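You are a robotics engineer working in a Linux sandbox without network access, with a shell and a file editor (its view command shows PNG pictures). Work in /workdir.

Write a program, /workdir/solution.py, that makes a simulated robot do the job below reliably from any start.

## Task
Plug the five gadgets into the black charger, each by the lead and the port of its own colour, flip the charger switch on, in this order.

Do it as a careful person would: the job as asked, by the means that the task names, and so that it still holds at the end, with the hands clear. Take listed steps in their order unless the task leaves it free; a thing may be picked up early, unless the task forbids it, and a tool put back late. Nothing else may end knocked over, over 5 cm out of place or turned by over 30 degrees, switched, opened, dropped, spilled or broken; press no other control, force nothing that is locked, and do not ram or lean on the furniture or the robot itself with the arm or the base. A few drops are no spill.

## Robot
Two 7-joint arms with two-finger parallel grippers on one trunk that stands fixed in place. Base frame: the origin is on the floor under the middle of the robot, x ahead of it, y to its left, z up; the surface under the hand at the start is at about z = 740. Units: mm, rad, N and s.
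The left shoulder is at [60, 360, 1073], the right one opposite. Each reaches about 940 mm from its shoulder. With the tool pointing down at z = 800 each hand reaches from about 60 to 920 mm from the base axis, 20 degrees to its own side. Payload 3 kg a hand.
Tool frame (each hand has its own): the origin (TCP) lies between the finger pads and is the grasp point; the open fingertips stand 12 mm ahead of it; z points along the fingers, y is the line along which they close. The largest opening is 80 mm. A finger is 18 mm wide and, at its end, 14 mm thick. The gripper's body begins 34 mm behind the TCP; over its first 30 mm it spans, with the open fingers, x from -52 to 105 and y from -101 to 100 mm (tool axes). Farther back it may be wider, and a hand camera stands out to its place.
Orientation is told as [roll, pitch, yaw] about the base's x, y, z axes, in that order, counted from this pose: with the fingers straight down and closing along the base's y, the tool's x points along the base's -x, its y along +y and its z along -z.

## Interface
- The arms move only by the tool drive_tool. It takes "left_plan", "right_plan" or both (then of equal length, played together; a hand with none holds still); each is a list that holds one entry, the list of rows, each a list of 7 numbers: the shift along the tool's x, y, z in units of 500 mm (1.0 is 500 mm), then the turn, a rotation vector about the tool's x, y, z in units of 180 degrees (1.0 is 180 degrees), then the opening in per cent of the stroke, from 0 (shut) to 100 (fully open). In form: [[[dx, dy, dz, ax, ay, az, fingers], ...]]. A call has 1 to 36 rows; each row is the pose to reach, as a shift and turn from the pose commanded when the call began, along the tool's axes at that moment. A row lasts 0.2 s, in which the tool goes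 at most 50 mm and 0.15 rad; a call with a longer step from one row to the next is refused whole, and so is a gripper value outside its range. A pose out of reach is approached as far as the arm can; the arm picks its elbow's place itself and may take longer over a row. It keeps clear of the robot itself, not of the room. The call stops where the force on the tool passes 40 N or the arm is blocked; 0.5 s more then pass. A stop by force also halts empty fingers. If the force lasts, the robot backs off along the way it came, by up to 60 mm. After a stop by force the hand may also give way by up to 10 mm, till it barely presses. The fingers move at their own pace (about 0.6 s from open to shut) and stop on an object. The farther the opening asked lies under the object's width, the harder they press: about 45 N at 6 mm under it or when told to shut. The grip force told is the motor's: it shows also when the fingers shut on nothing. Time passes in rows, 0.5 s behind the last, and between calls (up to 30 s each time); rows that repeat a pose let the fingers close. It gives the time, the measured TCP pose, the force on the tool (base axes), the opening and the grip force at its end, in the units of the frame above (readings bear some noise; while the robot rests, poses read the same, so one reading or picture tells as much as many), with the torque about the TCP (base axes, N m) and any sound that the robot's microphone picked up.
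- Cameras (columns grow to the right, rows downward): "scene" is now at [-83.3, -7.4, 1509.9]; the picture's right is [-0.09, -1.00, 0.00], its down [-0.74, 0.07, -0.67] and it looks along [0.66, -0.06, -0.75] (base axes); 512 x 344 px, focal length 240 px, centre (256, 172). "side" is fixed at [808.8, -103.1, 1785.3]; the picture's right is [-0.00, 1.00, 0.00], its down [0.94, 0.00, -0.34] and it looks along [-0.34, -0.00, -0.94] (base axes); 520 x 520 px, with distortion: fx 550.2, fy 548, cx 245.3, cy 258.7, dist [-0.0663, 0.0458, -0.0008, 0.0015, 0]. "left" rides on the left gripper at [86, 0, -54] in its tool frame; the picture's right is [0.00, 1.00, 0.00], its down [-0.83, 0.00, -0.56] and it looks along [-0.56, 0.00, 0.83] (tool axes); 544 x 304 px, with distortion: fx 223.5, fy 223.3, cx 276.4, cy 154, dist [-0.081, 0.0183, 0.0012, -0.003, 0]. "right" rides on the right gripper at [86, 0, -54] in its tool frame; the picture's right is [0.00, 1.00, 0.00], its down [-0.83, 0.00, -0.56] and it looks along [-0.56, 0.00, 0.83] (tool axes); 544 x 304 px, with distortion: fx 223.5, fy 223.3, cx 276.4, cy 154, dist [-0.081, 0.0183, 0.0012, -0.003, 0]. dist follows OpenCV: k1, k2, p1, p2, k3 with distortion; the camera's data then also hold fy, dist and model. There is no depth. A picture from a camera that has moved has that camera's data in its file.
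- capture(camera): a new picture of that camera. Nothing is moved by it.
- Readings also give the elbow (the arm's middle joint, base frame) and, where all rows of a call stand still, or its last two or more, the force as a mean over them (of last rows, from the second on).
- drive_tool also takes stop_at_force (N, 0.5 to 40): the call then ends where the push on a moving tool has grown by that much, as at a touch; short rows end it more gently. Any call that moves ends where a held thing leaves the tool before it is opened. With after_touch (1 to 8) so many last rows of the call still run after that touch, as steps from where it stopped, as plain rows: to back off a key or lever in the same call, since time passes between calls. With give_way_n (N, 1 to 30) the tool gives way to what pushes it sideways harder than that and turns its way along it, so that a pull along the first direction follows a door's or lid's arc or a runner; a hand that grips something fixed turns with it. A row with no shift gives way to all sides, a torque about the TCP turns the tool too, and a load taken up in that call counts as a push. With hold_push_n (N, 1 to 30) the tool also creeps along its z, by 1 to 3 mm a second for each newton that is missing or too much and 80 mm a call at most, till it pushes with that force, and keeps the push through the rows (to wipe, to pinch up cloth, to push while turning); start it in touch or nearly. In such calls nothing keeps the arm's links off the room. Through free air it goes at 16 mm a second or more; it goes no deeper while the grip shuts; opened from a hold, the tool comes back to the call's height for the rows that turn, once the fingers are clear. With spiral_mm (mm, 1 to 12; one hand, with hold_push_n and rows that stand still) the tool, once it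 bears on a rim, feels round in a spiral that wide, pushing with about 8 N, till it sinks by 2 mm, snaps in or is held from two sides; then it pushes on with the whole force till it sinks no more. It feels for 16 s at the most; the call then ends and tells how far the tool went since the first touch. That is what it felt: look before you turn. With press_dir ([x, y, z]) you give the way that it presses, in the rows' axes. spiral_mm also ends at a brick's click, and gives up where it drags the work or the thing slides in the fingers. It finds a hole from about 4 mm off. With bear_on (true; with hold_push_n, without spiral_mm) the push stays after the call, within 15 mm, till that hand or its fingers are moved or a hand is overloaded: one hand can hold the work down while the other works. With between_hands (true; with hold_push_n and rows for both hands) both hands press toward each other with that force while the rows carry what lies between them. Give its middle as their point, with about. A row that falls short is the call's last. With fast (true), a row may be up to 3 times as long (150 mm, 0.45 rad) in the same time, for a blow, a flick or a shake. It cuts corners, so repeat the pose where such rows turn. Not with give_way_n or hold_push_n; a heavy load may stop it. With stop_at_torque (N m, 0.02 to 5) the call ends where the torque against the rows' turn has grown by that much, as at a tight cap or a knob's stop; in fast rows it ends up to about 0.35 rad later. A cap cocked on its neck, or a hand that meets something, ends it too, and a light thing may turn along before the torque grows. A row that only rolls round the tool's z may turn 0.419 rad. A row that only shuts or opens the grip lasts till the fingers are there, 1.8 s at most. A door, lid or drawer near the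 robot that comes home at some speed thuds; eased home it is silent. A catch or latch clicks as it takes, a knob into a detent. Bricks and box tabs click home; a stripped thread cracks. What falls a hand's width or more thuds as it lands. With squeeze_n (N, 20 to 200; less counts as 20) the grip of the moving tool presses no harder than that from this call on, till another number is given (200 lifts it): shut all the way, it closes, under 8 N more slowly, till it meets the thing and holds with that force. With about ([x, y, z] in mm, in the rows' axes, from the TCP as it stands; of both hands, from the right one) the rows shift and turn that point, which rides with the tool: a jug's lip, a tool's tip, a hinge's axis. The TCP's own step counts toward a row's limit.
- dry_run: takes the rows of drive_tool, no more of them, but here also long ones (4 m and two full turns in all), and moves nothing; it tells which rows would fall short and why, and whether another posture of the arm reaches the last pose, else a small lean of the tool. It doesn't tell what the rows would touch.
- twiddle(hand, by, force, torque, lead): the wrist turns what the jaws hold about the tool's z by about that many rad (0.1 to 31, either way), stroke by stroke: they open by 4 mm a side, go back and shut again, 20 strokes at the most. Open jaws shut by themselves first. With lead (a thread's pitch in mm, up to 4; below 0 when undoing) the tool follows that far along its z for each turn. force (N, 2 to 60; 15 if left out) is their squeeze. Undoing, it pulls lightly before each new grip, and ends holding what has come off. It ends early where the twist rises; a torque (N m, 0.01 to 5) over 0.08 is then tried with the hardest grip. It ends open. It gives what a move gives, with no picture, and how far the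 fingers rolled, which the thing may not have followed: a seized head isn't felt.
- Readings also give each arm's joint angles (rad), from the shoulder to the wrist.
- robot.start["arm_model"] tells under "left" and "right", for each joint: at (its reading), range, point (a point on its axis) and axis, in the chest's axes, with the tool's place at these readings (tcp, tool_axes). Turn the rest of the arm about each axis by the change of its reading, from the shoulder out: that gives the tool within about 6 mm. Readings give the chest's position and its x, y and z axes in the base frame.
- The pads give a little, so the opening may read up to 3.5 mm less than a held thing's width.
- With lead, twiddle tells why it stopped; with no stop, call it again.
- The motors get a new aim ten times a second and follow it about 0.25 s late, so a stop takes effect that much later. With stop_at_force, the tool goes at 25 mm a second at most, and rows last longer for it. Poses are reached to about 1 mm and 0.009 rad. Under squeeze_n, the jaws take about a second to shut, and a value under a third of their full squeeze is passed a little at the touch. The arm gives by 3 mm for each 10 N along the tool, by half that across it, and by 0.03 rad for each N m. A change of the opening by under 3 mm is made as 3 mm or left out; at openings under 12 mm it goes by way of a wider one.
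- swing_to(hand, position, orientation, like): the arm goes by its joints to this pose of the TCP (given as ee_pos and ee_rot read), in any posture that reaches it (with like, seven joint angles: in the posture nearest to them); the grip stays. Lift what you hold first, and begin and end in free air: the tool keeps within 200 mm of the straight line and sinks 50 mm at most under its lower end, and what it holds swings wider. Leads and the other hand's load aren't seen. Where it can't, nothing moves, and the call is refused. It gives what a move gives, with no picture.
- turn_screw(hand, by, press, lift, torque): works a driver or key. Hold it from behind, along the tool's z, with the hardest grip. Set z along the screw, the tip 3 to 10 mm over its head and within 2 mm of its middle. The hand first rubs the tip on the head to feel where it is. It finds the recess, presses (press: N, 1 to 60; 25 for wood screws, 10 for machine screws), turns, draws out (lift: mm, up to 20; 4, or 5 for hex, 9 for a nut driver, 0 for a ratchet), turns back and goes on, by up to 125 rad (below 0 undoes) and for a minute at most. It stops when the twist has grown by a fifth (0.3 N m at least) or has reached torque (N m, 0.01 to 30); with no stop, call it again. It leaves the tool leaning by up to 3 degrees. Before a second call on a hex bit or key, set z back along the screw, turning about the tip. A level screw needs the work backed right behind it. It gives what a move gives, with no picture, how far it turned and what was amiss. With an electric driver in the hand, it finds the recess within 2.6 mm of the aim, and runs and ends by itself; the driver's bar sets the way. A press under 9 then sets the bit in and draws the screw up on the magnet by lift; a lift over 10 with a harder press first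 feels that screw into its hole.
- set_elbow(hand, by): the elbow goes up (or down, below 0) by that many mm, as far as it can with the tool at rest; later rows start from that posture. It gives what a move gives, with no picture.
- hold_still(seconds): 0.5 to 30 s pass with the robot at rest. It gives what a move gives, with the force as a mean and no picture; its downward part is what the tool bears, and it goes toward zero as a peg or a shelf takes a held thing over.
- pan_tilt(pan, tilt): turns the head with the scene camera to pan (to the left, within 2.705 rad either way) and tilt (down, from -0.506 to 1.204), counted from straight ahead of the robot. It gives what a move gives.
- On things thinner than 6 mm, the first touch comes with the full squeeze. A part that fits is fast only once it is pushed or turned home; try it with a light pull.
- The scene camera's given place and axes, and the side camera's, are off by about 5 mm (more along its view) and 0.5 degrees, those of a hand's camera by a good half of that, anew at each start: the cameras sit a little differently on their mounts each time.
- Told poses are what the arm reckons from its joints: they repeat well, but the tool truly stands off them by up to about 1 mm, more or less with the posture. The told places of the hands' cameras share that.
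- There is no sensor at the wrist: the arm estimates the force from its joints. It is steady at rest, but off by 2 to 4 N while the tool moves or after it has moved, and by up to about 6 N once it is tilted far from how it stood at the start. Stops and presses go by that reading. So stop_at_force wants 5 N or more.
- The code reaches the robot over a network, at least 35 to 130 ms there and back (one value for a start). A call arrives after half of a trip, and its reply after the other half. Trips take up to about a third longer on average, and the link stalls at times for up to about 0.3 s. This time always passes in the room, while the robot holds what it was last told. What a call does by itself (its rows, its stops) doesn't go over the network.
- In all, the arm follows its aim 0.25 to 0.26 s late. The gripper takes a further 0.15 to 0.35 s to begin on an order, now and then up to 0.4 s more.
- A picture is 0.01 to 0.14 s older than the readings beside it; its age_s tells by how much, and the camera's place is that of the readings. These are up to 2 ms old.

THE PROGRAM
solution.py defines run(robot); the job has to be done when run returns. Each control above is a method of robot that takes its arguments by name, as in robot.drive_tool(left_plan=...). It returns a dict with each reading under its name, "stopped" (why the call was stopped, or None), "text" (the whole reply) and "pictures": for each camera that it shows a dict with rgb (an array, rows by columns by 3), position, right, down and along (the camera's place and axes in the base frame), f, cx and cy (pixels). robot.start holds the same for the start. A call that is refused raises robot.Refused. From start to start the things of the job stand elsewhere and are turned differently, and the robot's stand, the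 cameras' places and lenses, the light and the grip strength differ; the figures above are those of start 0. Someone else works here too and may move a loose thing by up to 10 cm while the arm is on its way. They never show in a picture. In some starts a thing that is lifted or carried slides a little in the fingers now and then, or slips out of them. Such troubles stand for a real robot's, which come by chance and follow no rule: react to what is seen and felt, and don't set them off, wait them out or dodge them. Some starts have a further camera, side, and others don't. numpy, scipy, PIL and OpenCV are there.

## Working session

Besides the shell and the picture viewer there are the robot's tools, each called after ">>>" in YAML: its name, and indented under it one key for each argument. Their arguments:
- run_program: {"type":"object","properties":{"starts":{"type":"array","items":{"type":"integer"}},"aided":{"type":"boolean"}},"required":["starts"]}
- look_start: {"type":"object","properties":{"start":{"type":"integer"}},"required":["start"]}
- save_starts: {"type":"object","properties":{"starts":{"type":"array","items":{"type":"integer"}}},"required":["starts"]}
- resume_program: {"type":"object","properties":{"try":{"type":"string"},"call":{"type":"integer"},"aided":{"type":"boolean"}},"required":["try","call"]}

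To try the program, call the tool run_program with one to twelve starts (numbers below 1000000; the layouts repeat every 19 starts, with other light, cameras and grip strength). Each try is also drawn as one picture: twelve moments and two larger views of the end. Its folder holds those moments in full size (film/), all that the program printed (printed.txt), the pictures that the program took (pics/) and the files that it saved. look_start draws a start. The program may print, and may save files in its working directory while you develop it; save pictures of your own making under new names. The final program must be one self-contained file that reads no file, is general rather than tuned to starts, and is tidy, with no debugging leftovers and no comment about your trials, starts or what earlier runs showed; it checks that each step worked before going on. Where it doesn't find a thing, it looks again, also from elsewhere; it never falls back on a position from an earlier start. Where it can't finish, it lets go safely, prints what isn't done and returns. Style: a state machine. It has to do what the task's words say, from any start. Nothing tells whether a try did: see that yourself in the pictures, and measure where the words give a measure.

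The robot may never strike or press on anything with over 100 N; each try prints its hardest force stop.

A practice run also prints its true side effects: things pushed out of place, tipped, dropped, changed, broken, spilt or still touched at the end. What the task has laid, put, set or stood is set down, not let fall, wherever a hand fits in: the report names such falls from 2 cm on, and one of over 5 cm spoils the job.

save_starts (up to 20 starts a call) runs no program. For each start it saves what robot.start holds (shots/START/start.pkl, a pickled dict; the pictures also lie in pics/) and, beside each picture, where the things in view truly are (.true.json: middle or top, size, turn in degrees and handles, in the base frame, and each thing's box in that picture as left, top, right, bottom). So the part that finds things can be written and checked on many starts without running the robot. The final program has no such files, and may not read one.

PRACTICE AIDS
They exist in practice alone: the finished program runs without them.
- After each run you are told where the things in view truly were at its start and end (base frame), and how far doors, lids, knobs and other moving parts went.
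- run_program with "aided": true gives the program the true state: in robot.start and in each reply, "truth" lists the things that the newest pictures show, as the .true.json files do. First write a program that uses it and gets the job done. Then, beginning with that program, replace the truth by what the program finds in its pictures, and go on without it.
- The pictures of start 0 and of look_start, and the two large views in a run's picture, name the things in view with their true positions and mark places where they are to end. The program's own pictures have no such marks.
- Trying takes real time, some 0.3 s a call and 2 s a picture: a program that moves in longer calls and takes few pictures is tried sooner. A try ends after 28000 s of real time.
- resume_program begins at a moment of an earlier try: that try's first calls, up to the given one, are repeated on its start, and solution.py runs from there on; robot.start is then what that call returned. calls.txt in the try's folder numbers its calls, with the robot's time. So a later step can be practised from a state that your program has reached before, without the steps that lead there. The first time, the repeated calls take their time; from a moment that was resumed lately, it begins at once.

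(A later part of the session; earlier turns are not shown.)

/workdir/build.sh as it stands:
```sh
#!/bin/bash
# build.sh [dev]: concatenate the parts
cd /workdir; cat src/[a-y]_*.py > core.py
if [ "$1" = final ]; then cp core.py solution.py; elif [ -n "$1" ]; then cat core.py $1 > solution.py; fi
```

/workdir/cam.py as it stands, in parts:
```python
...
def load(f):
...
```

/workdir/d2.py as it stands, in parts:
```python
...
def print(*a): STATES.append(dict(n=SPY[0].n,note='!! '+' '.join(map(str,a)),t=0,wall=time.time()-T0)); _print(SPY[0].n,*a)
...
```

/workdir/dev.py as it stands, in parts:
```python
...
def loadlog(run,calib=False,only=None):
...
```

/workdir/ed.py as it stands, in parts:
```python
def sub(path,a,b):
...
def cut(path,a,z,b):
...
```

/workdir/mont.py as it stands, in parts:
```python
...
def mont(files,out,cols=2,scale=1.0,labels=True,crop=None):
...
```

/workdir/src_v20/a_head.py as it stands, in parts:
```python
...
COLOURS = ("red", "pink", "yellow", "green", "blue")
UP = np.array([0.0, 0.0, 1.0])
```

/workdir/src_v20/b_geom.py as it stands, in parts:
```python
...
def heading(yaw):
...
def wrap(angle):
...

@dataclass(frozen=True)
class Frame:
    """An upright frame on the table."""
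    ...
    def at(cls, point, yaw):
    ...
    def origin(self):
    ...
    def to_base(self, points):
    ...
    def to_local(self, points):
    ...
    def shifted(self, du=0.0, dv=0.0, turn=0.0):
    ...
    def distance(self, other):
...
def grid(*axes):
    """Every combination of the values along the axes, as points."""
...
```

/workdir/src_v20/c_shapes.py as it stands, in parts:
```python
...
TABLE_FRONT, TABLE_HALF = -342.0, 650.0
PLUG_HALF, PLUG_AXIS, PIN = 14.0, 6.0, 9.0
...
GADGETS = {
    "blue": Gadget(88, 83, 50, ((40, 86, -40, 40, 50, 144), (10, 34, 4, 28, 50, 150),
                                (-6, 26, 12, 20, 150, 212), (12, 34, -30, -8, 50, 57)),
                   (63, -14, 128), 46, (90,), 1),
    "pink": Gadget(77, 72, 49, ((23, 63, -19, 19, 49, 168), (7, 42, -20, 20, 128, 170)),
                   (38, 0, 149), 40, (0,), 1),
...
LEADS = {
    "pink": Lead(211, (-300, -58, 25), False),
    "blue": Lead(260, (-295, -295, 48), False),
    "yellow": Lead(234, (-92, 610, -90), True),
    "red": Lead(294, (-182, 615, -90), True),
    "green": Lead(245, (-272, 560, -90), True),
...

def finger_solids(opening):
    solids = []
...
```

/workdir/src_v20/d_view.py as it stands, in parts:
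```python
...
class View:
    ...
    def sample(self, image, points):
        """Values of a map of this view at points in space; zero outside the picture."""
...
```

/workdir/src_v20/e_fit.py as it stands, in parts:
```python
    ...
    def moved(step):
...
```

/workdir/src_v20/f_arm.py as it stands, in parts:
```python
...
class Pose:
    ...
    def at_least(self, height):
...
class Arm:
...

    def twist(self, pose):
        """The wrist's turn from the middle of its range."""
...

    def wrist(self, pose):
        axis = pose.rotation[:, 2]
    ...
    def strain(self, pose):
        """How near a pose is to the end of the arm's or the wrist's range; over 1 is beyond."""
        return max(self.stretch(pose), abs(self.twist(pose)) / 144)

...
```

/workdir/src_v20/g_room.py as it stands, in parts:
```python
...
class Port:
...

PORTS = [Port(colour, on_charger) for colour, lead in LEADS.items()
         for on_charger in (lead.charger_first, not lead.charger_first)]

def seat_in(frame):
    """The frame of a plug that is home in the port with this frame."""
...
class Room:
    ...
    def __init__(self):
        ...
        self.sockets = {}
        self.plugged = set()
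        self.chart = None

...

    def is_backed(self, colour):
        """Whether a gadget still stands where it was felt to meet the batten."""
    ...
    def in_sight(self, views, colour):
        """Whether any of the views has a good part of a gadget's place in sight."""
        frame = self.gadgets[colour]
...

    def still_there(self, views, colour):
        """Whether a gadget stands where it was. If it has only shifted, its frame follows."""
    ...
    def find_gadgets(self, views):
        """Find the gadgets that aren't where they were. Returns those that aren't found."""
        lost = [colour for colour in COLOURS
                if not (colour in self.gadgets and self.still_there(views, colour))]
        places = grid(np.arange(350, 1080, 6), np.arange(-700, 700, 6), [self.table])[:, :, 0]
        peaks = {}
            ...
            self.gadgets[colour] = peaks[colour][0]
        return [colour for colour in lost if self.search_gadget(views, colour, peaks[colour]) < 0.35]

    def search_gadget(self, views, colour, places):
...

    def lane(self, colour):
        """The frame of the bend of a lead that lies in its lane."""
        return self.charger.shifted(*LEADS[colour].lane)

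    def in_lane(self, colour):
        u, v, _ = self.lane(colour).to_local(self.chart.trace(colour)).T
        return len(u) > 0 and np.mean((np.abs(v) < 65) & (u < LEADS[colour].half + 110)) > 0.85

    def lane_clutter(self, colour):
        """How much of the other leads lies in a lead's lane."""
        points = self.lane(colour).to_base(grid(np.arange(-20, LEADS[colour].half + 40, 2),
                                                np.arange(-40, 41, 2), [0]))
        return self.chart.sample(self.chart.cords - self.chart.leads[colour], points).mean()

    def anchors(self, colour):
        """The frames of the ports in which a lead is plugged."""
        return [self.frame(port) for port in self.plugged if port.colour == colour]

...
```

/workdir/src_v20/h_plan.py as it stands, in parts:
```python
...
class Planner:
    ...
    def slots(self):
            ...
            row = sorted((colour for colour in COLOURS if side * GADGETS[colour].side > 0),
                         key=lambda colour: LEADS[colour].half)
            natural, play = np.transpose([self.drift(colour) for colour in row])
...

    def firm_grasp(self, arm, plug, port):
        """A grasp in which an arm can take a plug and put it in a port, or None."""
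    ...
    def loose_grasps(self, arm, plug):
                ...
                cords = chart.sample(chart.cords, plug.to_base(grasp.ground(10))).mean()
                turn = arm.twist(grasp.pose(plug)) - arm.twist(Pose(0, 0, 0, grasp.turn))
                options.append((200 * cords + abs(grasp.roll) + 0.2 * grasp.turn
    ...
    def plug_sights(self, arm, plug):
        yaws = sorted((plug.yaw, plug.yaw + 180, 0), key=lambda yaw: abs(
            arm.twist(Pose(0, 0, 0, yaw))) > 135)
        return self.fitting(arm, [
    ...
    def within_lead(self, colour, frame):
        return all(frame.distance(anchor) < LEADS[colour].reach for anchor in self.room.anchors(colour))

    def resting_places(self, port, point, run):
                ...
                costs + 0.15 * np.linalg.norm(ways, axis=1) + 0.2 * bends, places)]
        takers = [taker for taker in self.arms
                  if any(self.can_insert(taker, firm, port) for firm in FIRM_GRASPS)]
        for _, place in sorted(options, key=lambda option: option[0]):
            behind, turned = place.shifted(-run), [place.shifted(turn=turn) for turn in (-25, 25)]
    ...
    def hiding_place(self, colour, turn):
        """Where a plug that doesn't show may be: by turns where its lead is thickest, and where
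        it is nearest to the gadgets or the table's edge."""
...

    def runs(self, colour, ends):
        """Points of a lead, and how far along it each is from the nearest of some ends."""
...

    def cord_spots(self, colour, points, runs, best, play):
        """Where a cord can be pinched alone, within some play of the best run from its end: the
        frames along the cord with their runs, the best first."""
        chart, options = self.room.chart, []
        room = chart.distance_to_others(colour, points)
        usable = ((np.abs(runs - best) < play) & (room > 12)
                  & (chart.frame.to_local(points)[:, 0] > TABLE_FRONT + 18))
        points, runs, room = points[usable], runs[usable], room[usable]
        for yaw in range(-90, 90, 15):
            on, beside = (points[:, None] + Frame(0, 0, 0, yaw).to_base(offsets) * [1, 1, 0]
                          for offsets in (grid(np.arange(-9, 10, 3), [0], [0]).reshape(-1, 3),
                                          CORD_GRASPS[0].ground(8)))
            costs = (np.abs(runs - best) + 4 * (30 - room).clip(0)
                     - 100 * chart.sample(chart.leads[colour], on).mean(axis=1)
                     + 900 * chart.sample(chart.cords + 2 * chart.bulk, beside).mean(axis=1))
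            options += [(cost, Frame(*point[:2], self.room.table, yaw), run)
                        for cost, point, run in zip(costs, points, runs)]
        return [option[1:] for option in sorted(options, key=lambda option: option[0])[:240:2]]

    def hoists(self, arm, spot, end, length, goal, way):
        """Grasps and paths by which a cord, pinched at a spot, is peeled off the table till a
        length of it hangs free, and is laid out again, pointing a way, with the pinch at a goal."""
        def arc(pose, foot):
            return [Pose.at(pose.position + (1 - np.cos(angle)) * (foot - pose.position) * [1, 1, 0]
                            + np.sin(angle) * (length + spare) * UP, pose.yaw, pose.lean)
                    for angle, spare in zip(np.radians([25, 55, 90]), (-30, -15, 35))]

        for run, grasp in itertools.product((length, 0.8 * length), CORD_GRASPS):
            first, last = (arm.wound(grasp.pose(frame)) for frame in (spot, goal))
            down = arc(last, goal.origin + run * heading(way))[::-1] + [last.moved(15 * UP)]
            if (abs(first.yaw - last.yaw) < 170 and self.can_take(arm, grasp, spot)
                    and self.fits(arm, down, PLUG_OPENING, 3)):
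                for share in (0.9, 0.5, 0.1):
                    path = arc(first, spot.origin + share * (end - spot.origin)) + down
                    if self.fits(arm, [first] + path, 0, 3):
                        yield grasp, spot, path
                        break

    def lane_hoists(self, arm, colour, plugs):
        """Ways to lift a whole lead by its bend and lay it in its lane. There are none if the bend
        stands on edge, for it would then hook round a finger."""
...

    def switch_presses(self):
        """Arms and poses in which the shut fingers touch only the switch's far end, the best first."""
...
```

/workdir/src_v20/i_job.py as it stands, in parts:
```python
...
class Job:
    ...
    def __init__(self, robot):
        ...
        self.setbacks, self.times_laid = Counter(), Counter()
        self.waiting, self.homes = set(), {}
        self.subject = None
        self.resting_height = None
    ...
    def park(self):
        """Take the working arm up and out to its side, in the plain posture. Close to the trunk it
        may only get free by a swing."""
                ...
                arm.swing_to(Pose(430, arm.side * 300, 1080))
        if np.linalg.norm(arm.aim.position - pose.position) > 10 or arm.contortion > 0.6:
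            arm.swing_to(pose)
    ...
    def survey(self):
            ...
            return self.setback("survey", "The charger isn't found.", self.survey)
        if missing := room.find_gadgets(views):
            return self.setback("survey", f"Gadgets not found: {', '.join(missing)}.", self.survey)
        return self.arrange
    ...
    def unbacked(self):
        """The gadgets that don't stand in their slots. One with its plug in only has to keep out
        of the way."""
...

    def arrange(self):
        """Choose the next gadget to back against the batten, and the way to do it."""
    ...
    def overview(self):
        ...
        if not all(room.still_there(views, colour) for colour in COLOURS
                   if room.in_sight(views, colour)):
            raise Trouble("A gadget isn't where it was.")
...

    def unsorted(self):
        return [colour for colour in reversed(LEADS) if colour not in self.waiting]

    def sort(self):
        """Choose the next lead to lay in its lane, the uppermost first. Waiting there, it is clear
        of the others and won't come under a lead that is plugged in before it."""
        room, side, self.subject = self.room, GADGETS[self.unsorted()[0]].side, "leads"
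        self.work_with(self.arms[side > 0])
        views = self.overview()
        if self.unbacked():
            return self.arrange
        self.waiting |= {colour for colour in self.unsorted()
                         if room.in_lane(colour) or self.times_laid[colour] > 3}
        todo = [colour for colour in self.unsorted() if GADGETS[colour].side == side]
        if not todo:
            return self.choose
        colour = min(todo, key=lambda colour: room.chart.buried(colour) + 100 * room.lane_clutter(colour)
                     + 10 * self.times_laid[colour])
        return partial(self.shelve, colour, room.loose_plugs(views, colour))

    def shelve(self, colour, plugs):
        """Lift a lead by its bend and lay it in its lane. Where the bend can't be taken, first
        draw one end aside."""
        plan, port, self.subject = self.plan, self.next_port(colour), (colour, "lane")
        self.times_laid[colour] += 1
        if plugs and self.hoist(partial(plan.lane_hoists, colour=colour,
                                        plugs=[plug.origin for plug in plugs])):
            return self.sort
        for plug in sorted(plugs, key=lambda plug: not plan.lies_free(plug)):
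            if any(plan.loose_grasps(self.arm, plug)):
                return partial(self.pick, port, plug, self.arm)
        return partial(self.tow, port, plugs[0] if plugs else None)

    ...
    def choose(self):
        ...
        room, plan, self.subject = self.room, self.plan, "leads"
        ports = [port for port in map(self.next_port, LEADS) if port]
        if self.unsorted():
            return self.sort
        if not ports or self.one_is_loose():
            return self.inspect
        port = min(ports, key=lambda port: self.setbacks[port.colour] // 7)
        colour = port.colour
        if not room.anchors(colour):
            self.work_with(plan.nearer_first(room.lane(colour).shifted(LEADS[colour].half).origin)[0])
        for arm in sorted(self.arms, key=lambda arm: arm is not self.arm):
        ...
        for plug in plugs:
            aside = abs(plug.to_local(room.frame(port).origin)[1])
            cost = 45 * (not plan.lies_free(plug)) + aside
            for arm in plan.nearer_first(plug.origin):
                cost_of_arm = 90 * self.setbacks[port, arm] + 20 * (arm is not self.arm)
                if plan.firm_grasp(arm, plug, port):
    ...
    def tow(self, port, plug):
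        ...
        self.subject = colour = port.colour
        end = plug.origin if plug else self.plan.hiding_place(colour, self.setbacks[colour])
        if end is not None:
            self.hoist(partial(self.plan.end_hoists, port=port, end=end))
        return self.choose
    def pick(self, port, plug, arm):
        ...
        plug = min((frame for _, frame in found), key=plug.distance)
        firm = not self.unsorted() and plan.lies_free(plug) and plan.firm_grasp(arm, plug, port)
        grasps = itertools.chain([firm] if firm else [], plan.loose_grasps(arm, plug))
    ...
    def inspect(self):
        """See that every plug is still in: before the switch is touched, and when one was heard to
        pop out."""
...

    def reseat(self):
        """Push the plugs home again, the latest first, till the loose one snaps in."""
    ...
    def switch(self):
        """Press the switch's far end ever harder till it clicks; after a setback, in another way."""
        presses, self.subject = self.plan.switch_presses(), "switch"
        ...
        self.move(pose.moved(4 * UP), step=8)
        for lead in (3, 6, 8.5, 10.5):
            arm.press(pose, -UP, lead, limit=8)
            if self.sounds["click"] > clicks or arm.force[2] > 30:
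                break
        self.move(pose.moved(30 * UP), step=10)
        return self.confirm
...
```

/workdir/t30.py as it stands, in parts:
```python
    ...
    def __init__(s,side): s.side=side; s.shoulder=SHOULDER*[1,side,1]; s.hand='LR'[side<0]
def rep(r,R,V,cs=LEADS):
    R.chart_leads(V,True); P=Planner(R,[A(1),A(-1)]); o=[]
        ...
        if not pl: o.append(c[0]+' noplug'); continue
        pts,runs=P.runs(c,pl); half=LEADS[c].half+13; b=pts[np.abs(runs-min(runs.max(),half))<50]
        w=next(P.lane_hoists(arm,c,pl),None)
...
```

View /workdir/v/a.png

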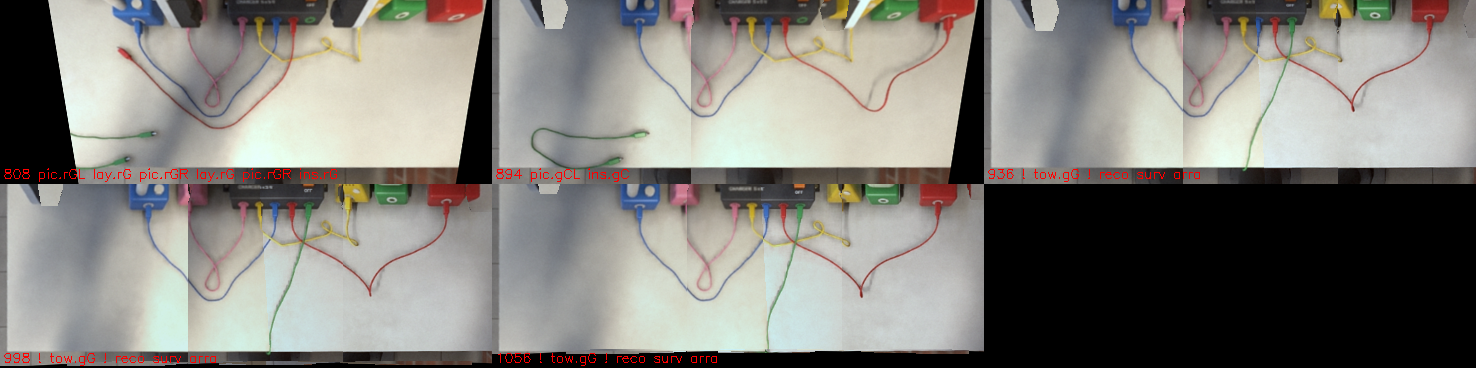

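```bash
cd /workdir; python - <<'P'
from dev import *
for r in sorted(glob.glob('runs/019_start*')+glob.glob('runs/020_start*')):
    L=pickle.load(open(r+'/log.pkl','rb'))
    S=L['extra']
    for i,s in enumerate(S):
        if s['note'].startswith('switch'):
            e=next((t['n'] for t in S[i+1:]),1e9); o_=[]
            for n,name,kw,o in L['calls']:
                if s['n']<n<=e and name=='drive_tool':
                    h='left' if 'left_plan' in kw else 'right'
                    if o[h+'_ee_pos'][2]<830: o_.append(f"{o[h+'_ee_pos'][2]-800:.1f}/{o[h+'_contact_force'][2]:.0f}"+('*' if o.get('heard') else '')); rot=np.degrees(o[h+'_ee_rot']).round()
            print(r[5:],h[0],rot,' '.join(o_))
P
ls v/*.pkl; python - <<'P'
import pickle,numpy as np
from dev import *
D=pickle.load(open('/workdir/v/ov.pkl','rb'))
print([(r[-8:],round(R.charger.x),round(R.charger.y),len(V)) for r,(R,V) in D.items()])
P
```

```text
019_start4 r [ -0. -24. -60.] 20.2/1 18.2/4 17.0/7 16.2/7 15.4/7 15.3/7 13.1/10* 12.7/13 12.7/13
019_start6 l [ -0. -24. -60.] 
019_start6 l [ -0. -24. -60.] 
019_start6 l [ -0. -24. -60.] 
019_start7 r [  1. -24. -45.] 20.3/2 17.9/4 16.8/6 15.8/6 15.6/7 13.3/7* 12.6/9 12.5/10
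019_start9 r [  0. -12. -60.] 19.8/2 16.6/2 16.1/5 15.1/5 14.7/6 14.6/6 12.9/8* 11.5/8 11.0/9 10.9/10
020_start230 r [  0. -12. -60.] 19.6/-0 17.1/0 16.1/4 15.6/4 15.1/4 15.1/4 13.1/5* 11.9/6 11.7/8
020_start231 r [  0.  12. -75.] 18.5/-0 16.6/4 15.5/5 14.8/4 14.6/5 12.7/6* 11.9/8 11.9/9
020_start238 l [  0. -24. -60.] 21.4/-2 19.3/-1 18.8/1 18.4/2 18.0/3 17.7/3 16.2/4* 14.8/5 14.3/6 13.9/6 13.9/6
020_start239 r [  0. -12. -60.] 20.3/-1 18.0/-0 17.1/2 17.0/3 14.4/4 13.3/6* 12.2/5 11.8/6 11.7/6
020_start240 l [  0. -18. -60.] 20.2/2 17.9/3 16.8/5 16.3/5 15.7/6 15.2/6 14.8/6 14.6/7*
020_start241 r [  0. -24. -45.] 20.6/2 18.0/2 17.3/5 16.7/6 15.9/7 15.9/7 13.8/10* 12.6/10 12.3/12 12.3/12
v/ov.pkl
[('start209', 663, -51, 2), ('start210', 663, 49, 2), ('start211', 713, -100, 2), ('start212', 663, 0, 2), ('start213', 614, -1, 2), ('start214', 664, 1, 2), ('start215', 763, 52, 2), ('start216', 764, -52, 2), ('start217', 764, 50, 2), ('start218', 713, -101, 2)]
```

```bash
cd /workdir; cat ed.py; cat > t44.py <<'P'
from top import *
class A(Arm):
    def __init__(s,side): s.side=side; s.shoulder=SHOULDER*[1,side,1]; s.hand='LR'[side<0]
def load(r,a,b):
    L=loadlog(find(r),only=lambda i,x:a<=x['n']<=b and x['note'].startswith(('choose','sort'))); R=state_room(L,b); R.chart_leads(L['V'],True)
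    return L,R,Planner(R,[A(1),A(-1)])
if __name__=='__main__':
    L,R,P=load('020_start229',585,591)
    port=Port('yellow',False); pl=R.loose_plugs(L['V'],'yellow'); end=pl[0].origin; print(pl)
    places=list(itertools.islice(P.resting_places(port,end,100),0,40,8)); print([np.round([*R.charger.to_local(p.origin)[:2],p.yaw]) for p in places])
    pts,runs=P.runs('yellow',[end]); print(len(pts),np.percentile(runs,[0,25,50,75,100]))
    spots=P.cord_spots('yellow',pts,runs,70,200); print([(np.round([*R.charger.to_local(s.origin)[:2],s.yaw]).tolist(),round(r)) for s,r in spots[::4]][:12])
    for s,r in spots[::4][:6]: print([P.can_take(a,g,s) for a in P.arms for g in CORD_GRASPS])
P
python t44.py
```

```text
def sub(path,a,b):
    s=open(path).read(); assert s.count(a)==1,(path,a[:80],s.count(a)); open(path,'w').write(s.replace(a,b))
def cut(path,a,z,b):
    s=open(path).read(); assert s.count(a)==1,(path,a,s.count(a)); i=s.index(a); j=s.index(z,i+len(a)) if z else len(s); open(path,'w').write(s[:i]+b+s[j:])
A,B,C,D,E,F,G,H,I=['src/'+n+'.py' for n in 'a_head b_geom c_shapes d_view e_fit f_arm g_room h_plan i_job'.split()]
[Frame(x=667.5868042493937, y=402.05125266041114, z=740.0, yaw=58.252301988555814)]
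[array([ -80., -120.,  -55.]), array([-95., -75., -55.]), array([ -80., -210.,  -55.]), array([-110., -165.,  -55.]), array([-125.,  -90.,  -55.])]
440 [  0.   125.95 327.05 396.55 809.84]
[([-30.0, 308.0, 30.0], 55), ([-33.0, 306.0, 45.0], 58), ([-35.0, 306.0, 30.0], 59), ([-23.0, 312.0, 60.0], 47), ([-24.0, 308.0, 45.0], 52), ([-32.0, 307.0, 15.0], 56), ([-35.0, 306.0, 15.0], 59), ([-26.0, 309.0, 75.0], 51), ([-23.0, 309.0, 75.0], 50), ([-20.0, 312.0, 60.0], 46), ([-21.0, 312.0, 75.0], 46), ([-5.0, 340.0, 45.0], 14)]
[False, False, False, False, False, False, np.False_, np.False_, np.False_, np.False_, np.False_, np.False_]
[False, False, False, False, False, False, np.False_, False, np.False_, False, np.False_, np.False_]
[False, False, False, False, False, False, np.False_, np.False_, np.False_, np.False_, np.False_, np.False_]
[False, False, False, False, False, False, np.False_, np.False_, np.False_, np.False_, np.False_, np.False_]
[False, False, False, False, False, False, np.False_, False, np.False_, np.False_, np.False_, np.False_]
[False, False, False, False, False, False, np.False_, np.False_, np.False_, np.False_, np.False_, np.False_]
```

```bash
cd /workdir; cat > e4.py <<'P'
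from ed import *
# ---- lanes and leads
cut(C,'@dataclass(frozen=True)\nclass Lead:','def finger_solids','''# How far the bend of a lead that lies doubled is from its plugs.
HALF_LEAD = {"pink": 211, "blue": 260, "yellow": 234, "red": 294, "green": 245}

# The lanes in which the leads wait for their turn, by the side of their gadgets: the u and v of
# the bend in the charger's frame, and the way the plugs point. They are filled from the outside
# and emptied from the inside, so that no lead ever has to be drawn from under another.
LANES = {-1: ((-295, 555, 4), (-300, 452, 8), (-305, 345, 13)),
         1: ((-295, -295, 48), (-300, -58, 25))}


''')
cut(G,'PORTS = [Port','def seat_in','''# The two ports of each lead, first the one that is farther from its lane for the left gadgets and
# nearer for the right ones: that way the other plug stays clear of the leads that are plugged in.
PORTS = [Port(colour, on_charger) for colour, gadget in GADGETS.items()
         for on_charger in (gadget.side < 0, gadget.side > 0)]


''')
sub(G,'''        self.plugged = set()
        self.chart = None''','''        self.shelved = []
        self.plugged = set()
        self.chart = None''')
cut(G,'    def lane(self, colour):','    def anchors','''    def lane(self, colour):
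        """The frame of the bend of a lead in its lane, or in the next one that is free."""
        side = GADGETS[colour].side
        row = [other for other in self.shelved + [colour] if GADGETS[other].side == side]
        return self.charger.shifted(*LANES[side][row.index(colour)])

    def in_lane(self, colour, play):
        u, v, _ = self.lane(colour).to_local(self.chart.trace(colour)).T
        return len(u) > 0 and np.mean((np.abs(v) < play) & (u < HALF_LEAD[colour] + 110)) > 0.85

    def lane_clutter(self, colour):
        """How much of the other leads lies in a lead's lane."""
        points = self.lane(colour).to_base(grid(np.arange(-20, HALF_LEAD[colour] + 40, 2),
                                                np.arange(-40, 41, 2), [0]))
        return self.chart.sample(self.chart.cords - self.chart.leads[colour], points).mean()

''')
cut(G,'        """Whether any of the views has a good part','    def still_there','''        """Whether any of the views has a good part of a gadget's place in sight, from near by."""
        frame = self.gadgets[colour]
        face = frame.to_base(grid([0], np.linspace(-30, 30, 7), np.linspace(5, 40, 5))[0])
        return any(abs(view.origin[1] - frame.y) < 280
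                   and view.sample(~self.screen(view, frame.origin, (colour,)), face).mean() > 0.8
                   for view in views)

''')
cut(G,'''        """Find the gadgets that aren't where they were.''','        places = grid(np.arange(350','''        """Find the gadgets that aren't where they were. Returns those that aren't found; they keep
        their last places."""
        known = dict(self.gadgets)
        lost = [colour for colour in COLOURS if not (colour in known and self.still_there(views, colour))]
''')
sub(G,'''        return [colour for colour in lost if self.search_gadget(views, colour, peaks[colour]) < 0.35]
''','''        lost = [colour for colour in lost if self.search_gadget(views, colour, peaks[colour]) < 0.35]
        self.gadgets.update({colour: known[colour] for colour in lost if colour in known})
        return lost
''')
# ---- wrist range counted from the arm's bearing
cut(F,'    def twist(self, pose):','    def wrist','''    def middle_yaw(self, pose):
        """The yaw at which the wrist is in the middle of its range, at the place of a pose."""
        return np.degrees(np.arctan2(pose.y - self.shoulder[1], pose.x - self.shoulder[0])) - 45 * self.side

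    def twist(self, pose):
        return wrap(pose.yaw - self.middle_yaw(pose))

    def wound(self, pose):
        """The pose with its yaw counted within the wrist's range."""
        return replace(pose, yaw=self.middle_yaw(pose) + self.twist(pose))

''')
sub(F,'abs(self.twist(pose)) / 144)','abs(self.twist(pose)) / 158)')
sub(H,'turn = arm.twist(grasp.pose(plug)) - arm.twist(Pose(0, 0, 0, grasp.turn))',
      'turn = arm.wound(grasp.pose(plug)).yaw - arm.wound(grasp.pose(self.room.charger)).yaw')
sub(H,'''            arm.twist(Pose(0, 0, 0, yaw))) > 135)''','''            arm.twist(Pose.at(plug.origin, yaw))) > 145)''')
sub(H,'key=lambda colour: LEADS[colour].half)','key=HALF_LEAD.get)')
sub(H,'''        return all(frame.distance(anchor) < LEADS[colour].reach for anchor in self.room.anchors(colour))''',
'''        return all(frame.distance(anchor) < 2 * HALF_LEAD[colour] - 120
                   for anchor in self.room.anchors(colour))''')
cut(H,'    def cord_spots(','    def switch_presses','''    def cord_spots(self, colour, points, runs, best, play):
        """Where a cord can be pinched alone, within some play of the best run from its end: the
        frames along the cord with their runs, the best first."""
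        chart, yaws, flaws = self.room.chart, range(-90, 90, 15), []
        for yaw in yaws:
            on, beside = (points[:, None] + Frame(0, 0, 0, yaw).to_base(offsets) * [1, 1, 0]
                          for offsets in (grid(np.arange(-9, 10, 3), [0], [0]).reshape(-1, 3),
                                          CORD_GRASPS[0].ground(8)))
            flaws.append(100 * (1 - chart.sample(chart.leads[colour], on).mean(axis=1))
                         + 900 * chart.sample(chart.cords + 2 * chart.bulk, beside).mean(axis=1))
        flaw, turn = np.min(flaws, axis=0), np.argmin(flaws, axis=0)
        room = chart.distance_to_others(colour, points)
        usable = ((np.abs(runs - best) < play) & (room > 12) & (flaw < 160)
                  & (chart.frame.to_local(points)[:, 0] > TABLE_FRONT + 18))
        order = np.argsort(np.abs(runs - best) + 4 * (30 - room).clip(0) + flaw)
        return [(Frame(*points[k, :2], self.room.table, yaws[turn[k]]), runs[k])
                for k in order[usable[order]][::3]]

    def hoists(self, arm, spot, end, length, goal, way, tether=lambda pose: pose):
        """Grasps and paths by which a cord, pinched at a spot, is peeled off the table till a
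        length of it hangs free, and is laid out again, pointing a way, with the pinch at a goal."""
        def arc(pose, foot):
            return [tether(pose.moved((1 - np.cos(angle)) * (foot - pose.position) * [1, 1, 0]
                                      + np.sin(angle) * (length + spare) * UP))
                    for angle, spare in zip(np.radians([25, 55, 90]), (-30, -15, 35))]

        def hangs_clear(start, stop):
            points = np.linspace((start.position + stop.position) / 2, stop.position, 12)
            return all(self.room.clearance(points * [1, 1, 0] + (self.room.table + z) * UP) > 29
                       for z in (30, 110, 190))

        if not self.plug_sights(arm, spot):
            return
        for run, grasp in itertools.product((1.0, 0.85, 0.7), CORD_GRASPS):
            first, last = (arm.wound(grasp.pose(frame)) for frame in (spot, goal))
            down = (arc(last, goal.origin + run * length * heading(way))[::-1]
                    + [tether(last.moved(15 * UP))])
            if (abs(first.yaw - last.yaw) < 170 and self.can_take(arm, grasp, spot)
                    and self.fits(arm, down, PLUG_OPENING, 3)):
                for share in (0.9, 0.5, 0.1):
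                    up = arc(first, spot.origin + share * (end - spot.origin))
                    if hangs_clear(up[-1], down[0]) and self.fits(arm, [first] + up + down, 0, 3):
                        yield grasp, spot, up + down
                        break

    def lane_hoists(self, arm, colour, plugs):
        """Ways to lift a whole lead by its bend and lay it in its lane. There are none if the bend
        stands on edge, for it would then hook round a finger."""
        half, lane = HALF_LEAD[colour] + 13, self.room.lane(colour)
        points, runs = self.runs(colour, plugs)
        bend = points[np.abs(runs - min(runs.max(initial=0), half)) < 50]
        if len(bend) < 10 or np.linalg.eigvalsh(np.cov(bend[:, :2].T))[0] < 6.5 ** 2:
            return
        for spot, run in self.cord_spots(colour, points, runs, half, 130):
            across = lane.shifted(turn=-90 * np.sign(spot.to_local(bend.mean(axis=0))[1]))
            yield from self.hoists(arm, spot, np.mean(plugs, axis=0), half + abs(half - run) + 15,
                                   across, lane.yaw)

    def end_hoists(self, arm, port, end, turn):
        """Ways to lift a plug by its cord and lay it in the open, by turns from farther along the
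        cord. If it hangs over the table's edge, all that doesn't show of the cord hangs with it."""
        room, colour, length = self.room, port.colour, 2 * HALF_LEAD[port.colour] - 40
        places = list(itertools.islice(self.resting_places(port, end, 100), 0, 40, 8))
        spots = self.cord_spots(colour, *self.runs(colour, [end]), 70 + 45 * (turn % 3), 200)
        anchors, (u, v, _) = room.anchors(colour), room.charger.to_local(end)
        for (spot, run), place in itertools.product(spots[::2], places):
            if anchors and (u < TABLE_FRONT + 15 or abs(v) > TABLE_HALF - 15):
                run = max(run, length - spot.distance(anchors[0]))
            along = place.shifted(PLUG_HALF - run - 30, turn=180 * (spot.to_local(end)[0] < 0))
            if room.charger.to_local(along.origin)[0] > TABLE_FRONT + 15:
                yield from self.hoists(arm, spot, end, run + 30, along, place.yaw,
                                       partial(self.tethered, anchors, length - run))

    @staticmethod
    def tethered(anchors, length, pose):
        """A pose, drawn in as far as a cord of some length from the anchors requires."""
        for anchor in anchors:
            rise = min(pose.z - anchor.z, 0.85 * length)
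            out = (pose.position - anchor.origin) * [1, 1, 0]
            out *= min(1, np.sqrt(length ** 2 - rise ** 2) / np.linalg.norm(out))
            pose = pose.moved(anchor.origin + out + rise * UP - pose.position)
        return pose

''')
# ---- job
sub(I,'''        self.waiting, self.homes = set(), {}
''','''        self.unsorted, self.homes = [-1, 1], {}
''')
cut(I,'        """Take the working arm up and out to its side','        if np.linalg.norm(arm.aim.position - pose.position) > 10 or arm.contortion','''        """Take the working arm up and out to its side, in the plain posture. With the wrist turned
        over it only gets up by leaning more, and close to the trunk it may only get free by a swing."""
        arm = self.arm
        pose = Pose(590, arm.side * 500, 1080)
        if np.linalg.norm(arm.aim.position - pose.position) > 10:
            high = [replace(arm.aim, x=arm.aim.x - back, lean=arm.aim.lean + lean).at_least(1070)
                    for lean in (0, 25, 45) for back in (0, 70, 140)]
            try:
                self.go(pose, *high, opening=80)
            except Trouble:
                if arm.aim.x > 430:
                    raise
                arm.swing_to(Pose(430, arm.side * 300, 1080))
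''')
sub(I,'''        if missing := room.find_gadgets(views):
''','''        if missing := [colour for colour in room.find_gadgets(views) if not room.has_plug(colour)]:
''')
sub(G,'''    def is_backed(self, colour):''','''    def has_plug(self, colour):
        return Port(colour, False) in self.plugged

    def is_backed(self, colour):''')
cut(I,'''        """The gadgets that don't stand in their slots.''','    def arrange','''        """The gadgets that don't stand in their slots. One with its plug in is left alone, unless
        it keeps the hands from a port."""
        room, plan, slots = self.room, self.plan, self.plan.slots()

        def in_place(colour):
            gap, v, turn = room.stance(colour)
            if room.has_plug(colour):
                return (gap < 15 and abs(turn) < 10 or self.setbacks[colour, "arrange"]
                        or all(map(plan.takers, set(PORTS) - room.plugged)))
            return room.is_backed(colour) and abs(v - slots[colour]) < 8

        return [colour for colour in COLOURS if not in_place(colour)]

''')
sub(H,'''    def firm_grasp(self, arm, plug, port):''','''    def takers(self, port):
        """The arms that can put a plug in a port."""
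        return [arm for arm in self.arms if any(self.can_insert(arm, firm, port) for firm in FIRM_GRASPS)]

    def firm_grasp(self, arm, plug, port):''')
sub(H,'''        takers = [taker for taker in self.arms
                  if any(self.can_insert(taker, firm, port) for firm in FIRM_GRASPS)]
''','''        takers = self.takers(port)
''')
sub(I,'''                   if room.in_sight(views, colour)):''','''                   if room.in_sight(views, colour) and not room.has_plug(colour)):''')
cut(I,'    def unsorted(self):','        for plug in sorted(plugs, key=lambda plug: not plan.lies_free','''    def sort(self):
        """Choose the next lead to lay in a lane, the uppermost first. Waiting there, it is clear
        of the others and won't come under a lead that is plugged in before it."""
        room, side, self.subject = self.room, self.unsorted[0], "leads"
        self.work_with(self.arms[side > 0])
        views = self.overview()
        if self.unbacked():
            return self.arrange
        row, tries = [colour for colour in COLOURS if GADGETS[colour].side == side], self.times_laid
        todo = [colour for colour in row if tries[colour] < 6 and not (
            colour in room.shelved and room.in_lane(colour, 70 + 20 * tries[colour]))]
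        if not todo:
            room.shelved += [colour for colour in row if colour not in room.shelved]
            self.unsorted.remove(side)
            return self.choose
        colour = min(todo, key=lambda colour: room.chart.buried(colour) + 100 * room.lane_clutter(colour)
                     + 10 * tries[colour])
        return partial(self.shelve, colour, room.loose_plugs(views, colour))

    def shelve(self, colour, plugs):
        """Lift a lead by its bend and lay it in its lane. Where the bend can't be taken, first
        draw one end aside."""
        plan, port, self.subject = self.plan, self.next_port(colour), (colour, "lane")
        self.times_laid[colour] += 1
        if plugs and self.hoist(partial(plan.lane_hoists, colour=colour,
                                        plugs=[plug.origin for plug in plugs])):
            self.room.shelved += [colour] * (colour not in self.room.shelved)
            return self.sort
''')
sub(I,'''            if any(plan.loose_grasps(self.arm, plug)):''','''            if any(plan.loose_grasps(self.arm, plug)) and plan.plug_sights(self.arm, plug):''')
sub(I,'''        ports = [port for port in map(self.next_port, LEADS) if port]
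        if self.unsorted():
            return self.sort
        if not ports or self.one_is_loose():
            return self.inspect
''','''        ports = [port for port in map(self.next_port, reversed(room.shelved)) if port]
        if self.unsorted:
            return self.sort
        if self.one_is_loose():
            return self.inspect
        if not ports:
            return self.switch
''')
sub(I,'room.lane(colour).shifted(LEADS[colour].half)','room.lane(colour).shifted(HALF_LEAD[colour])')
sub(I,'''            aside = abs(plug.to_local(room.frame(port).origin)[1])
            cost = 45 * (not plan.lies_free(plug)) + aside
            for arm in plan.nearer_first(plug.origin):
''','''            cost = 45 * (not plan.lies_free(plug)) + 3 * plug.shifted(-80).distance(room.frame(port))
            for arm in filter(partial(plan.plug_sights, plug=plug), plan.nearer_first(plug.origin)):
''')
sub(I,'''        end = plug.origin if plug else self.plan.hiding_place(colour, self.setbacks[colour])
        if end is not None:
            self.hoist(partial(self.plan.end_hoists, port=port, end=end))''','''        turn = max(self.setbacks[colour] - 1, 0)
        end = plug.origin if plug else self.plan.hiding_place(colour, turn)
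        if end is not None:
            self.hoist(partial(self.plan.end_hoists, port=port, end=end, turn=turn))''')
cut(H,'''        """Where a plug that doesn't show may be:''','    def runs(','''        """Where a plug that doesn't show may be: by turns where its lead is nearest to the table's
        edge or the gadgets, and where it is thickest."""
        chart, points = self.room.chart, self.loose_points(colour)
        u, v, _ = chart.frame.to_local(points).T
        score = np.max([TABLE_FRONT - u, np.abs(v) - TABLE_HALF, u - 10], axis=0)
        if turn % 2 and not np.any(score > -15):
            score = chart.sample(cv2.blur(chart.leads[colour], (11, 11)), points)
        return points[np.argmax(score)] if len(points) else None

''')
sub(I,'firm = not self.unsorted() and','firm = not self.unsorted and')
sub(I,'''        if self.unsorted():
            return self.sort
        self.times_laid[port]''','''        if self.unsorted:
            return self.sort
        self.times_laid[port]''')
cut(I,'        """See that every plug is still in:','    def reseat','''        """Look for the plug that was heard to pop out."""
        room, self.subject = self.room, "ports"
        for port in reversed(self.homes):
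            if port in room.plugged and self.one_is_loose():
                self.work_with(self.plan.nearer_first(room.frame(port).origin)[0])
                self.check_port(port)
        return self.reseat

''')
sub(I,'''        """Press the switch's far end ever harder till it clicks; after a setback, in another way."""''',
'''        """Press the switch's far end ever harder till it clicks, and then on to its stop; after a
        setback, in another way."""''')
sub(I,'''        for lead in (3, 6, 8.5, 10.5):
            arm.press(pose, -UP, lead, limit=8)
            if self.sounds["click"] > clicks or arm.force[2] > 30:
                break
''','''        for lead in (3, 6, 8.5, 10.5, 12):
            clicked = self.sounds["click"] > clicks
            arm.press(pose, -UP, lead, limit=9)
            if clicked or arm.force[2] > 32:
                break
''')
P
python e4.py; grep -n "LEADS\|waiting\|unsorted()" src/*.py; ./build.sh; cat t30.py | sed 's/cs=LEADS/cs=COLOURS/; s/LEADS\[c\].half/HALF_LEAD[c]/' > t30b.py; mv t30b.py t30.py
```

```text
(no output)
```

```bash
cd /workdir; cat > e4.py <<'P'
from ed import *
sub(H,'''            return all(self.room.clearance(points * [1, 1, 0] + (self.room.table + z) * UP) > 29
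                       for z in (30, 110, 190))''','''            return all(self.room.clearance(points * [1, 1, 0] + (self.room.table + z) * UP, 45) > 0
                       for z in (45, 120, 195))''')
cut(G,'# The two ports of each lead, first','PORTS = [','# The two ports of each lead; the one on the left is plugged in first.\n')
P
python e4.py; ./build.sh; cat > t45.py <<'P'
from t44 import *
import time
D={k[-3:]:v for k,v in pickle.load(open('v/ov.pkl','rb')).items()}
for r in ('228','229','236','238','239','240','241'):
    L=loadlog(find('020_start'+r),only=lambda i,x:x['note'].startswith('sort')); D[r]=(state_room(L,L['V'][1].n),L['V'][:2])
for r,(R,V) in D.items():
    R.chart_leads(V,True); P=Planner(R,[A(1),A(-1)]); o=[]; t=time.time()
    for c in ('yellow','red','green'):
        pl=[p.origin for p in R.loose_plugs(V,c)]; s=f'{c[0]} b{R.chart.buried(c):.0f}'
        oth=[k for k in ('yellow','red','green') if k!=c]
        for k in range(3):
            R.shelved=oth[:k]; w=next(P.lane_hoists(P.arms[0],c,pl),None) if pl else None
            if w is None: s+=' NONE'; continue
            g,spot,path=w; Ln=path[2].z-752-35
            s+=f' [{path[0].yaw:.0f}>{path[-1].yaw:.0f} l{g.lean} o{Ln-HALF_LEAD[c]-28:.0f} r{np.hypot(path[3].x-path[-1].x,path[3].y-path[-1].y)/Ln:.2f}]'
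        o.append(s)
    print(r,round(R.charger.x),round(R.charger.y),' | '.join(o),f'{time.time()-t:.1f}s')
P
python t45.py
```

```text
209 663 -51 y b19 [-30>94 l0 o22 r0.85] [-30>98 l0 o22 r0.85] [-210>-77 l0 o22 r0.85] | r b33 [-30>94 l15 o4 r0.99] [-30>98 l15 o4 r0.84] [-135>-77 l0 o52 r0.70] | g b2 [-15>94 l0 o6 r1.00] [-15>98 l0 o6 r1.00] [-195>-77 l0 o6 r1.00] 3.5s
210 663 49 y b0 [-15>94 l0 o25 r1.00] [-15>98 l0 o25 r1.00] [-15>103 l0 o25 r1.00] | r b0 [-45>94 l0 o5 r1.00] [-45>98 l0 o5 r1.00] [-45>103 l0 o5 r1.00] | g b0 [0>94 l0 o12 r1.00] [0>98 l0 o12 r1.00] [0>103 l0 o12 r1.00] 2.2s
211 713 -100 y b1 [-15>94 l0 o7 r1.00] [-15>98 l0 o7 r1.00] [-90>-77 l0 o75 r0.85] | r b1 [-15>94 l15 o10 r0.99] [-15>98 l15 o10 r0.84] [-165>-77 l0 o50 r0.70] | g b0 [-60>94 l0 o13 r1.00] [-60>98 l0 o13 r1.00] [-195>-77 l0 o12 r1.00] 5.1s
212 663 0 y b0 [0>94 l0 o9 r1.00] [0>98 l0 o9 r1.00] [0>103 l0 o9 r1.00] | r b0 [0>94 l0 o10 r1.00] [0>98 l0 o10 r1.00] [0>103 l0 o10 r1.00] | g b5 [-30>94 l0 o1 r1.00] [-30>98 l0 o1 r1.00] [-30>103 l0 o1 r1.00] 2.5s
213 614 -1 y b1 [15>94 l0 o6 r1.00] [15>98 l0 o6 r1.00] [15>103 l0 o6 r1.00] | r b0 [30>94 l0 o2 r1.00] [30>98 l0 o2 r1.00] [30>103 l0 o2 r1.00] | g b0 NONE NONE NONE 1.9s
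214 664 1 y b9 [0>94 l0 o8 r1.00] [0>98 l0 o8 r1.00] [0>103 l0 o8 r1.00] | r b0 [-15>94 l0 o24 r1.00] [-15>98 l0 o24 r1.00] [-15>103 l0 o24 r0.85] | g b17 [-45>94 l0 o1 r1.00] [-45>98 l0 o1 r1.00] [-45>103 l0 o1 r1.00] 2.4s
215 763 52 y b7 [-90>-86 l0 o40 r1.00] [-90>-82 l0 o40 r1.00] [-90>-77 l0 o40 r1.00] | r b4 [60>94 l15 o76 r0.70] [60>98 l0 o74 r0.70] [60>103 l0 o74 r0.70] | g b0 NONE NONE NONE 3.6s
216 764 -52 y b9 [30>94 l0 o8 r1.00] [30>98 l0 o8 r1.00] [-150>-77 l0 o8 r1.00] | r b11 [15>94 l15 o13 r0.99] [15>98 l0 o11 r1.00] [-165>-77 l0 o11 r1.00] | g b0 [0>94 l0 o10 r1.00] [0>98 l0 o10 r1.00] [-180>-77 l0 o10 r1.00] 2.3s
217 764 50 y b0 [-30>94 l28 o11 r0.99] [-30>98 l28 o11 r0.99] [-30>103 l28 o11 r0.84] | r b1 [0>94 l28 o7 r0.99] [0>98 l0 o4 r1.00] [0>103 l0 o4 r1.00] | g b0 [-0>94 l0 o6 r1.00] [-0>98 l0 o6 r1.00] [-0>103 l0 o6 r1.00] 2.3s
218 713 -101 y b10 [-0>94 l0 o9 r1.00] [-0>98 l0 o9 r1.00] [-180>-77 l0 o9 r1.00] | r b31 [-15>94 l0 o1 r1.00] [-15>98 l0 o1 r1.00] [-135>-77 l0 o22 r1.00] | g b15 [-75>94 l0 o13 r1.00] [-45>98 l0 o6 r1.00] [-195>-77 l0 o11 r1.00] 2.5s
228 662 -50 y b6 [-30>94 l0 o10 r1.00] [-30>98 l0 o10 r0.85] [-210>-77 l0 o10 r0.85] | r b5 [0>94 l15 o14 r0.99] [0>98 l15 o14 r0.84] [-120>-77 l0 o50 r0.70] | g b0 [-30>94 l0 o6 r1.00] [-30>98 l0 o6 r1.00] [-195>-77 l0 o10 r1.00] 3.3s
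229 663 49 y b21 [-15>94 l0 o21 r1.00] [-15>98 l0 o21 r1.00] [-15>103 l0 o21 r1.00] | r b2 [-60>94 l0 o1 r1.00] [-60>98 l0 o1 r1.00] [-60>103 l0 o1 r1.00] | g b4 [0>94 l0 o11 r1.00] [0>98 l0 o11 r1.00] [0>103 l0 o11 r1.00] 2.3s
236 764 49 y b0 [-30>94 l28 o9 r0.99] [-30>98 l28 o9 r0.99] [-30>103 l28 o9 r0.99] | r b0 [30>94 l0 o15 r0.85] [30>98 l28 o18 r0.99] [30>103 l0 o15 r1.00] | g b0 [0>94 l0 o4 r1.00] [0>98 l0 o4 r1.00] [0>103 l0 o4 r1.00] 2.3s
238 764 101 y b10 [-90>-86 l0 o16 r1.00] [-90>-82 l0 o16 r1.00] [-90>-77 l0 o16 r1.00] | r b16 [-15>94 l0 o0 r0.85] [-15>98 l15 o2 r0.99] [-15>103 l0 o0 r1.00] | g b0 NONE NONE NONE 2.2s
239 715 -50 y b5 [0>94 l0 o18 r1.00] [0>98 l0 o18 r1.00] [-180>-77 l0 o18 r1.00] | r b33 [30>94 l0 o4 r1.00] [30>98 l0 o4 r1.00] [-150>-77 l0 o4 r1.00] | g b26 [-15>94 l0 o8 r1.00] [-15>98 l0 o8 r1.00] [-195>-77 l0 o8 r1.00] 2.4s
240 663 100 y b0 [-30>94 l28 o11 r0.99] [-30>98 l28 o11 r0.84] [-30>103 l28 o11 r0.84] | r b0 [0>94 l0 o6 r1.00] [0>98 l0 o6 r1.00] [0>103 l0 o6 r1.00] | g b0 [0>94 l0 o7 r1.00] [0>98 l0 o7 r1.00] [0>103 l0 o7 r1.00] 2.3s
241 762 -51 y b0 [0>94 l0 o5 r1.00] [0>98 l0 o5 r1.00] [-180>-77 l0 o5 r1.00] | r b0 [0>94 l0 o6 r1.00] [0>98 l0 o6 r1.00] [-180>-77 l0 o6 r0.85] | g b0 NONE NONE NONE 2.1s
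```

```bash
cd /workdir; cat > t46.py <<'P'
from t44 import *
D={k[-3:]:v for k,v in pickle.load(open('v/ov.pkl','rb')).items()}
for r in ('238','241'):
    L=loadlog(find('020_start'+r),only=lambda i,x:x['note'].startswith('sort')); D[r]=(state_room(L,L['V'][1].n),L['V'][:2])
ims=[]
for r in ('213','215','238','241'):
    R,V=D[r]; R.chart_leads(V,True); P=Planner(R,[A(1),A(-1)]); c='green'; arm=P.arms[0]
    pl=[p.origin for p in R.loose_plugs(V,c)]; half=HALF_LEAD[c]+13
    points,runs=P.runs(c,pl); bend=points[np.abs(runs-min(runs.max(initial=0),half))<50]
    sp=P.cord_spots(c,points,runs,half,130)
    print(r,len(pl),runs.max().round(),np.linalg.eigvalsh(np.cov(bend[:,:2].T))[0]**.5,len(sp),[(np.round(s.origin[:2]).tolist(),s.yaw,round(run),len(P.plug_sights(arm,s)),sum(P.can_take(arm,g,s) for g in CORD_GRASPS)) for s,run in sp[:5]])
    ims.append(ortho(V,R.charger,s=1.6,v=(-200,660)))
mont(ims,'v/a.png',2,1.0)
P
python t46.py; python tl.py 020_start238 130 420 900;  python tl.py 020_start241 150 420 900
```

```text
213 2 225.0 1.5298132397404232 22 [([290.0, 208.0], -60, 209, 8, np.int64(0)), ([294.0, 197.0], -75, 198, 8, np.int64(0)), ([297.0, 188.0], -75, 188, 8, np.int64(0)), ([299.0, 182.0], -75, 182, 8, np.int64(1)), ([294.0, 200.0], -75, 201, 8, np.int64(0))]
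215 2 169.0 1.1578393523679984 7 [([439.0, 368.0], -60, 149, 9, np.int64(3)), ([443.0, 361.0], -60, 140, 9, np.int64(3)), ([448.0, 355.0], -60, 133, 9, np.int64(3)), ([449.0, 352.0], -60, 130, 9, np.int64(3)), ([443.0, 364.0], -60, 143, 9, np.int64(3))]
238 2 242.0 1.7495745983022188 30 [([442.0, 390.0], -60, 226, 11, np.int64(3)), ([446.0, 386.0], -60, 220, 11, np.int64(3)), ([448.0, 380.0], -60, 214, 11, np.int64(3)), ([451.0, 377.0], -60, 210, 11, np.int64(3)), ([454.0, 369.0], -75, 202, 12, np.int64(6))]
241 2 193.0 1.4485332748405444 14 [([440.0, 252.0], -60, 167, 8, np.int64(3)), ([443.0, 247.0], -60, 162, 8, np.int64(3)), ([444.0, 243.0], -60, 157, 8, np.int64(3)), ([447.0, 237.0], -60, 150, 8, np.int64(3)), ([450.0, 234.0], -60, 146, 8, np.int64(3))]
138 shelve green 2 | 138 pick greenC [477,164,-73] left | 149 lay greenC [477,164,-71] [15,0,0,-10,1] | 155 sort  | 161 shelve green 2 | 180 sort  | 186 shelve yellow 2 | 199 pick yellowC [657,200,-83] left | 210 lay yellowC [656,203,-82] [15,0,0,-3,1] | 216 sort  | 222 shelve yellow 2 | 239 sort  | 245 shelve green 2 | 245 pick greenC [456,538,-122] left | 256 lay greenC [455,537,-122] [15,0,0,-3,1] | 262 sort  | 268 shelve red 2 | 285 sort  | 291 shelve green 2 | 308 sort  | 318 sort  | 327 shelve pink 2 | 345 sort  | 352 shelve blue 2 | 352 pick blueG [412,-144,62] right | 355 !! The blue plug isn't where it was. | 355 sort  | 361 shelve blue 2 | 361 pick blueG [410,-145,-118] right | 364 !! The blue plug isn't where it was. | 364 sort  | 370 shelve blue 2 | 370 pick blueG [571,17,59] right | 381 lay blueG [572,14,56] [15,0,0,-10,4] | 387 sort  | 393 shelve blue 2 | 410 sort  wall 3576
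158 !! The pinkG didn't slide. | 158 carry pink left | 173 push pink left | 187 identify  | 190 sort  | 199 shelve green 2 | 199 pick greenC [477,83,-64] left | 210 lay greenC [476,83,-63] [15,0,0,-10,1] | 216 sort  | 222 shelve yellow 2 | 239 sort  | 245 shelve red 2 | 262 sort  | 268 shelve green 2 | 287 sort  | 293 sort  | 301 shelve pink 2 | 319 sort  | 331 pick pinkG [602,8,19] right | 342 lay pinkG [603,8,17] [15,0,0,4,4] | 348 pick pinkG [682,174,55] left | 362 lay pinkG [680,171,44] [15,0,0,-10,1] | 368 pick pinkG [682,84,-55] left | 379 lay pinkG [686,80,-42] [15,0,0,-10,4] | 385 !! The pink plug won't lie free. | 385 tow pinkG [682,174,55] | 409 pick pinkG [682,89,-56] right wall 1862
```

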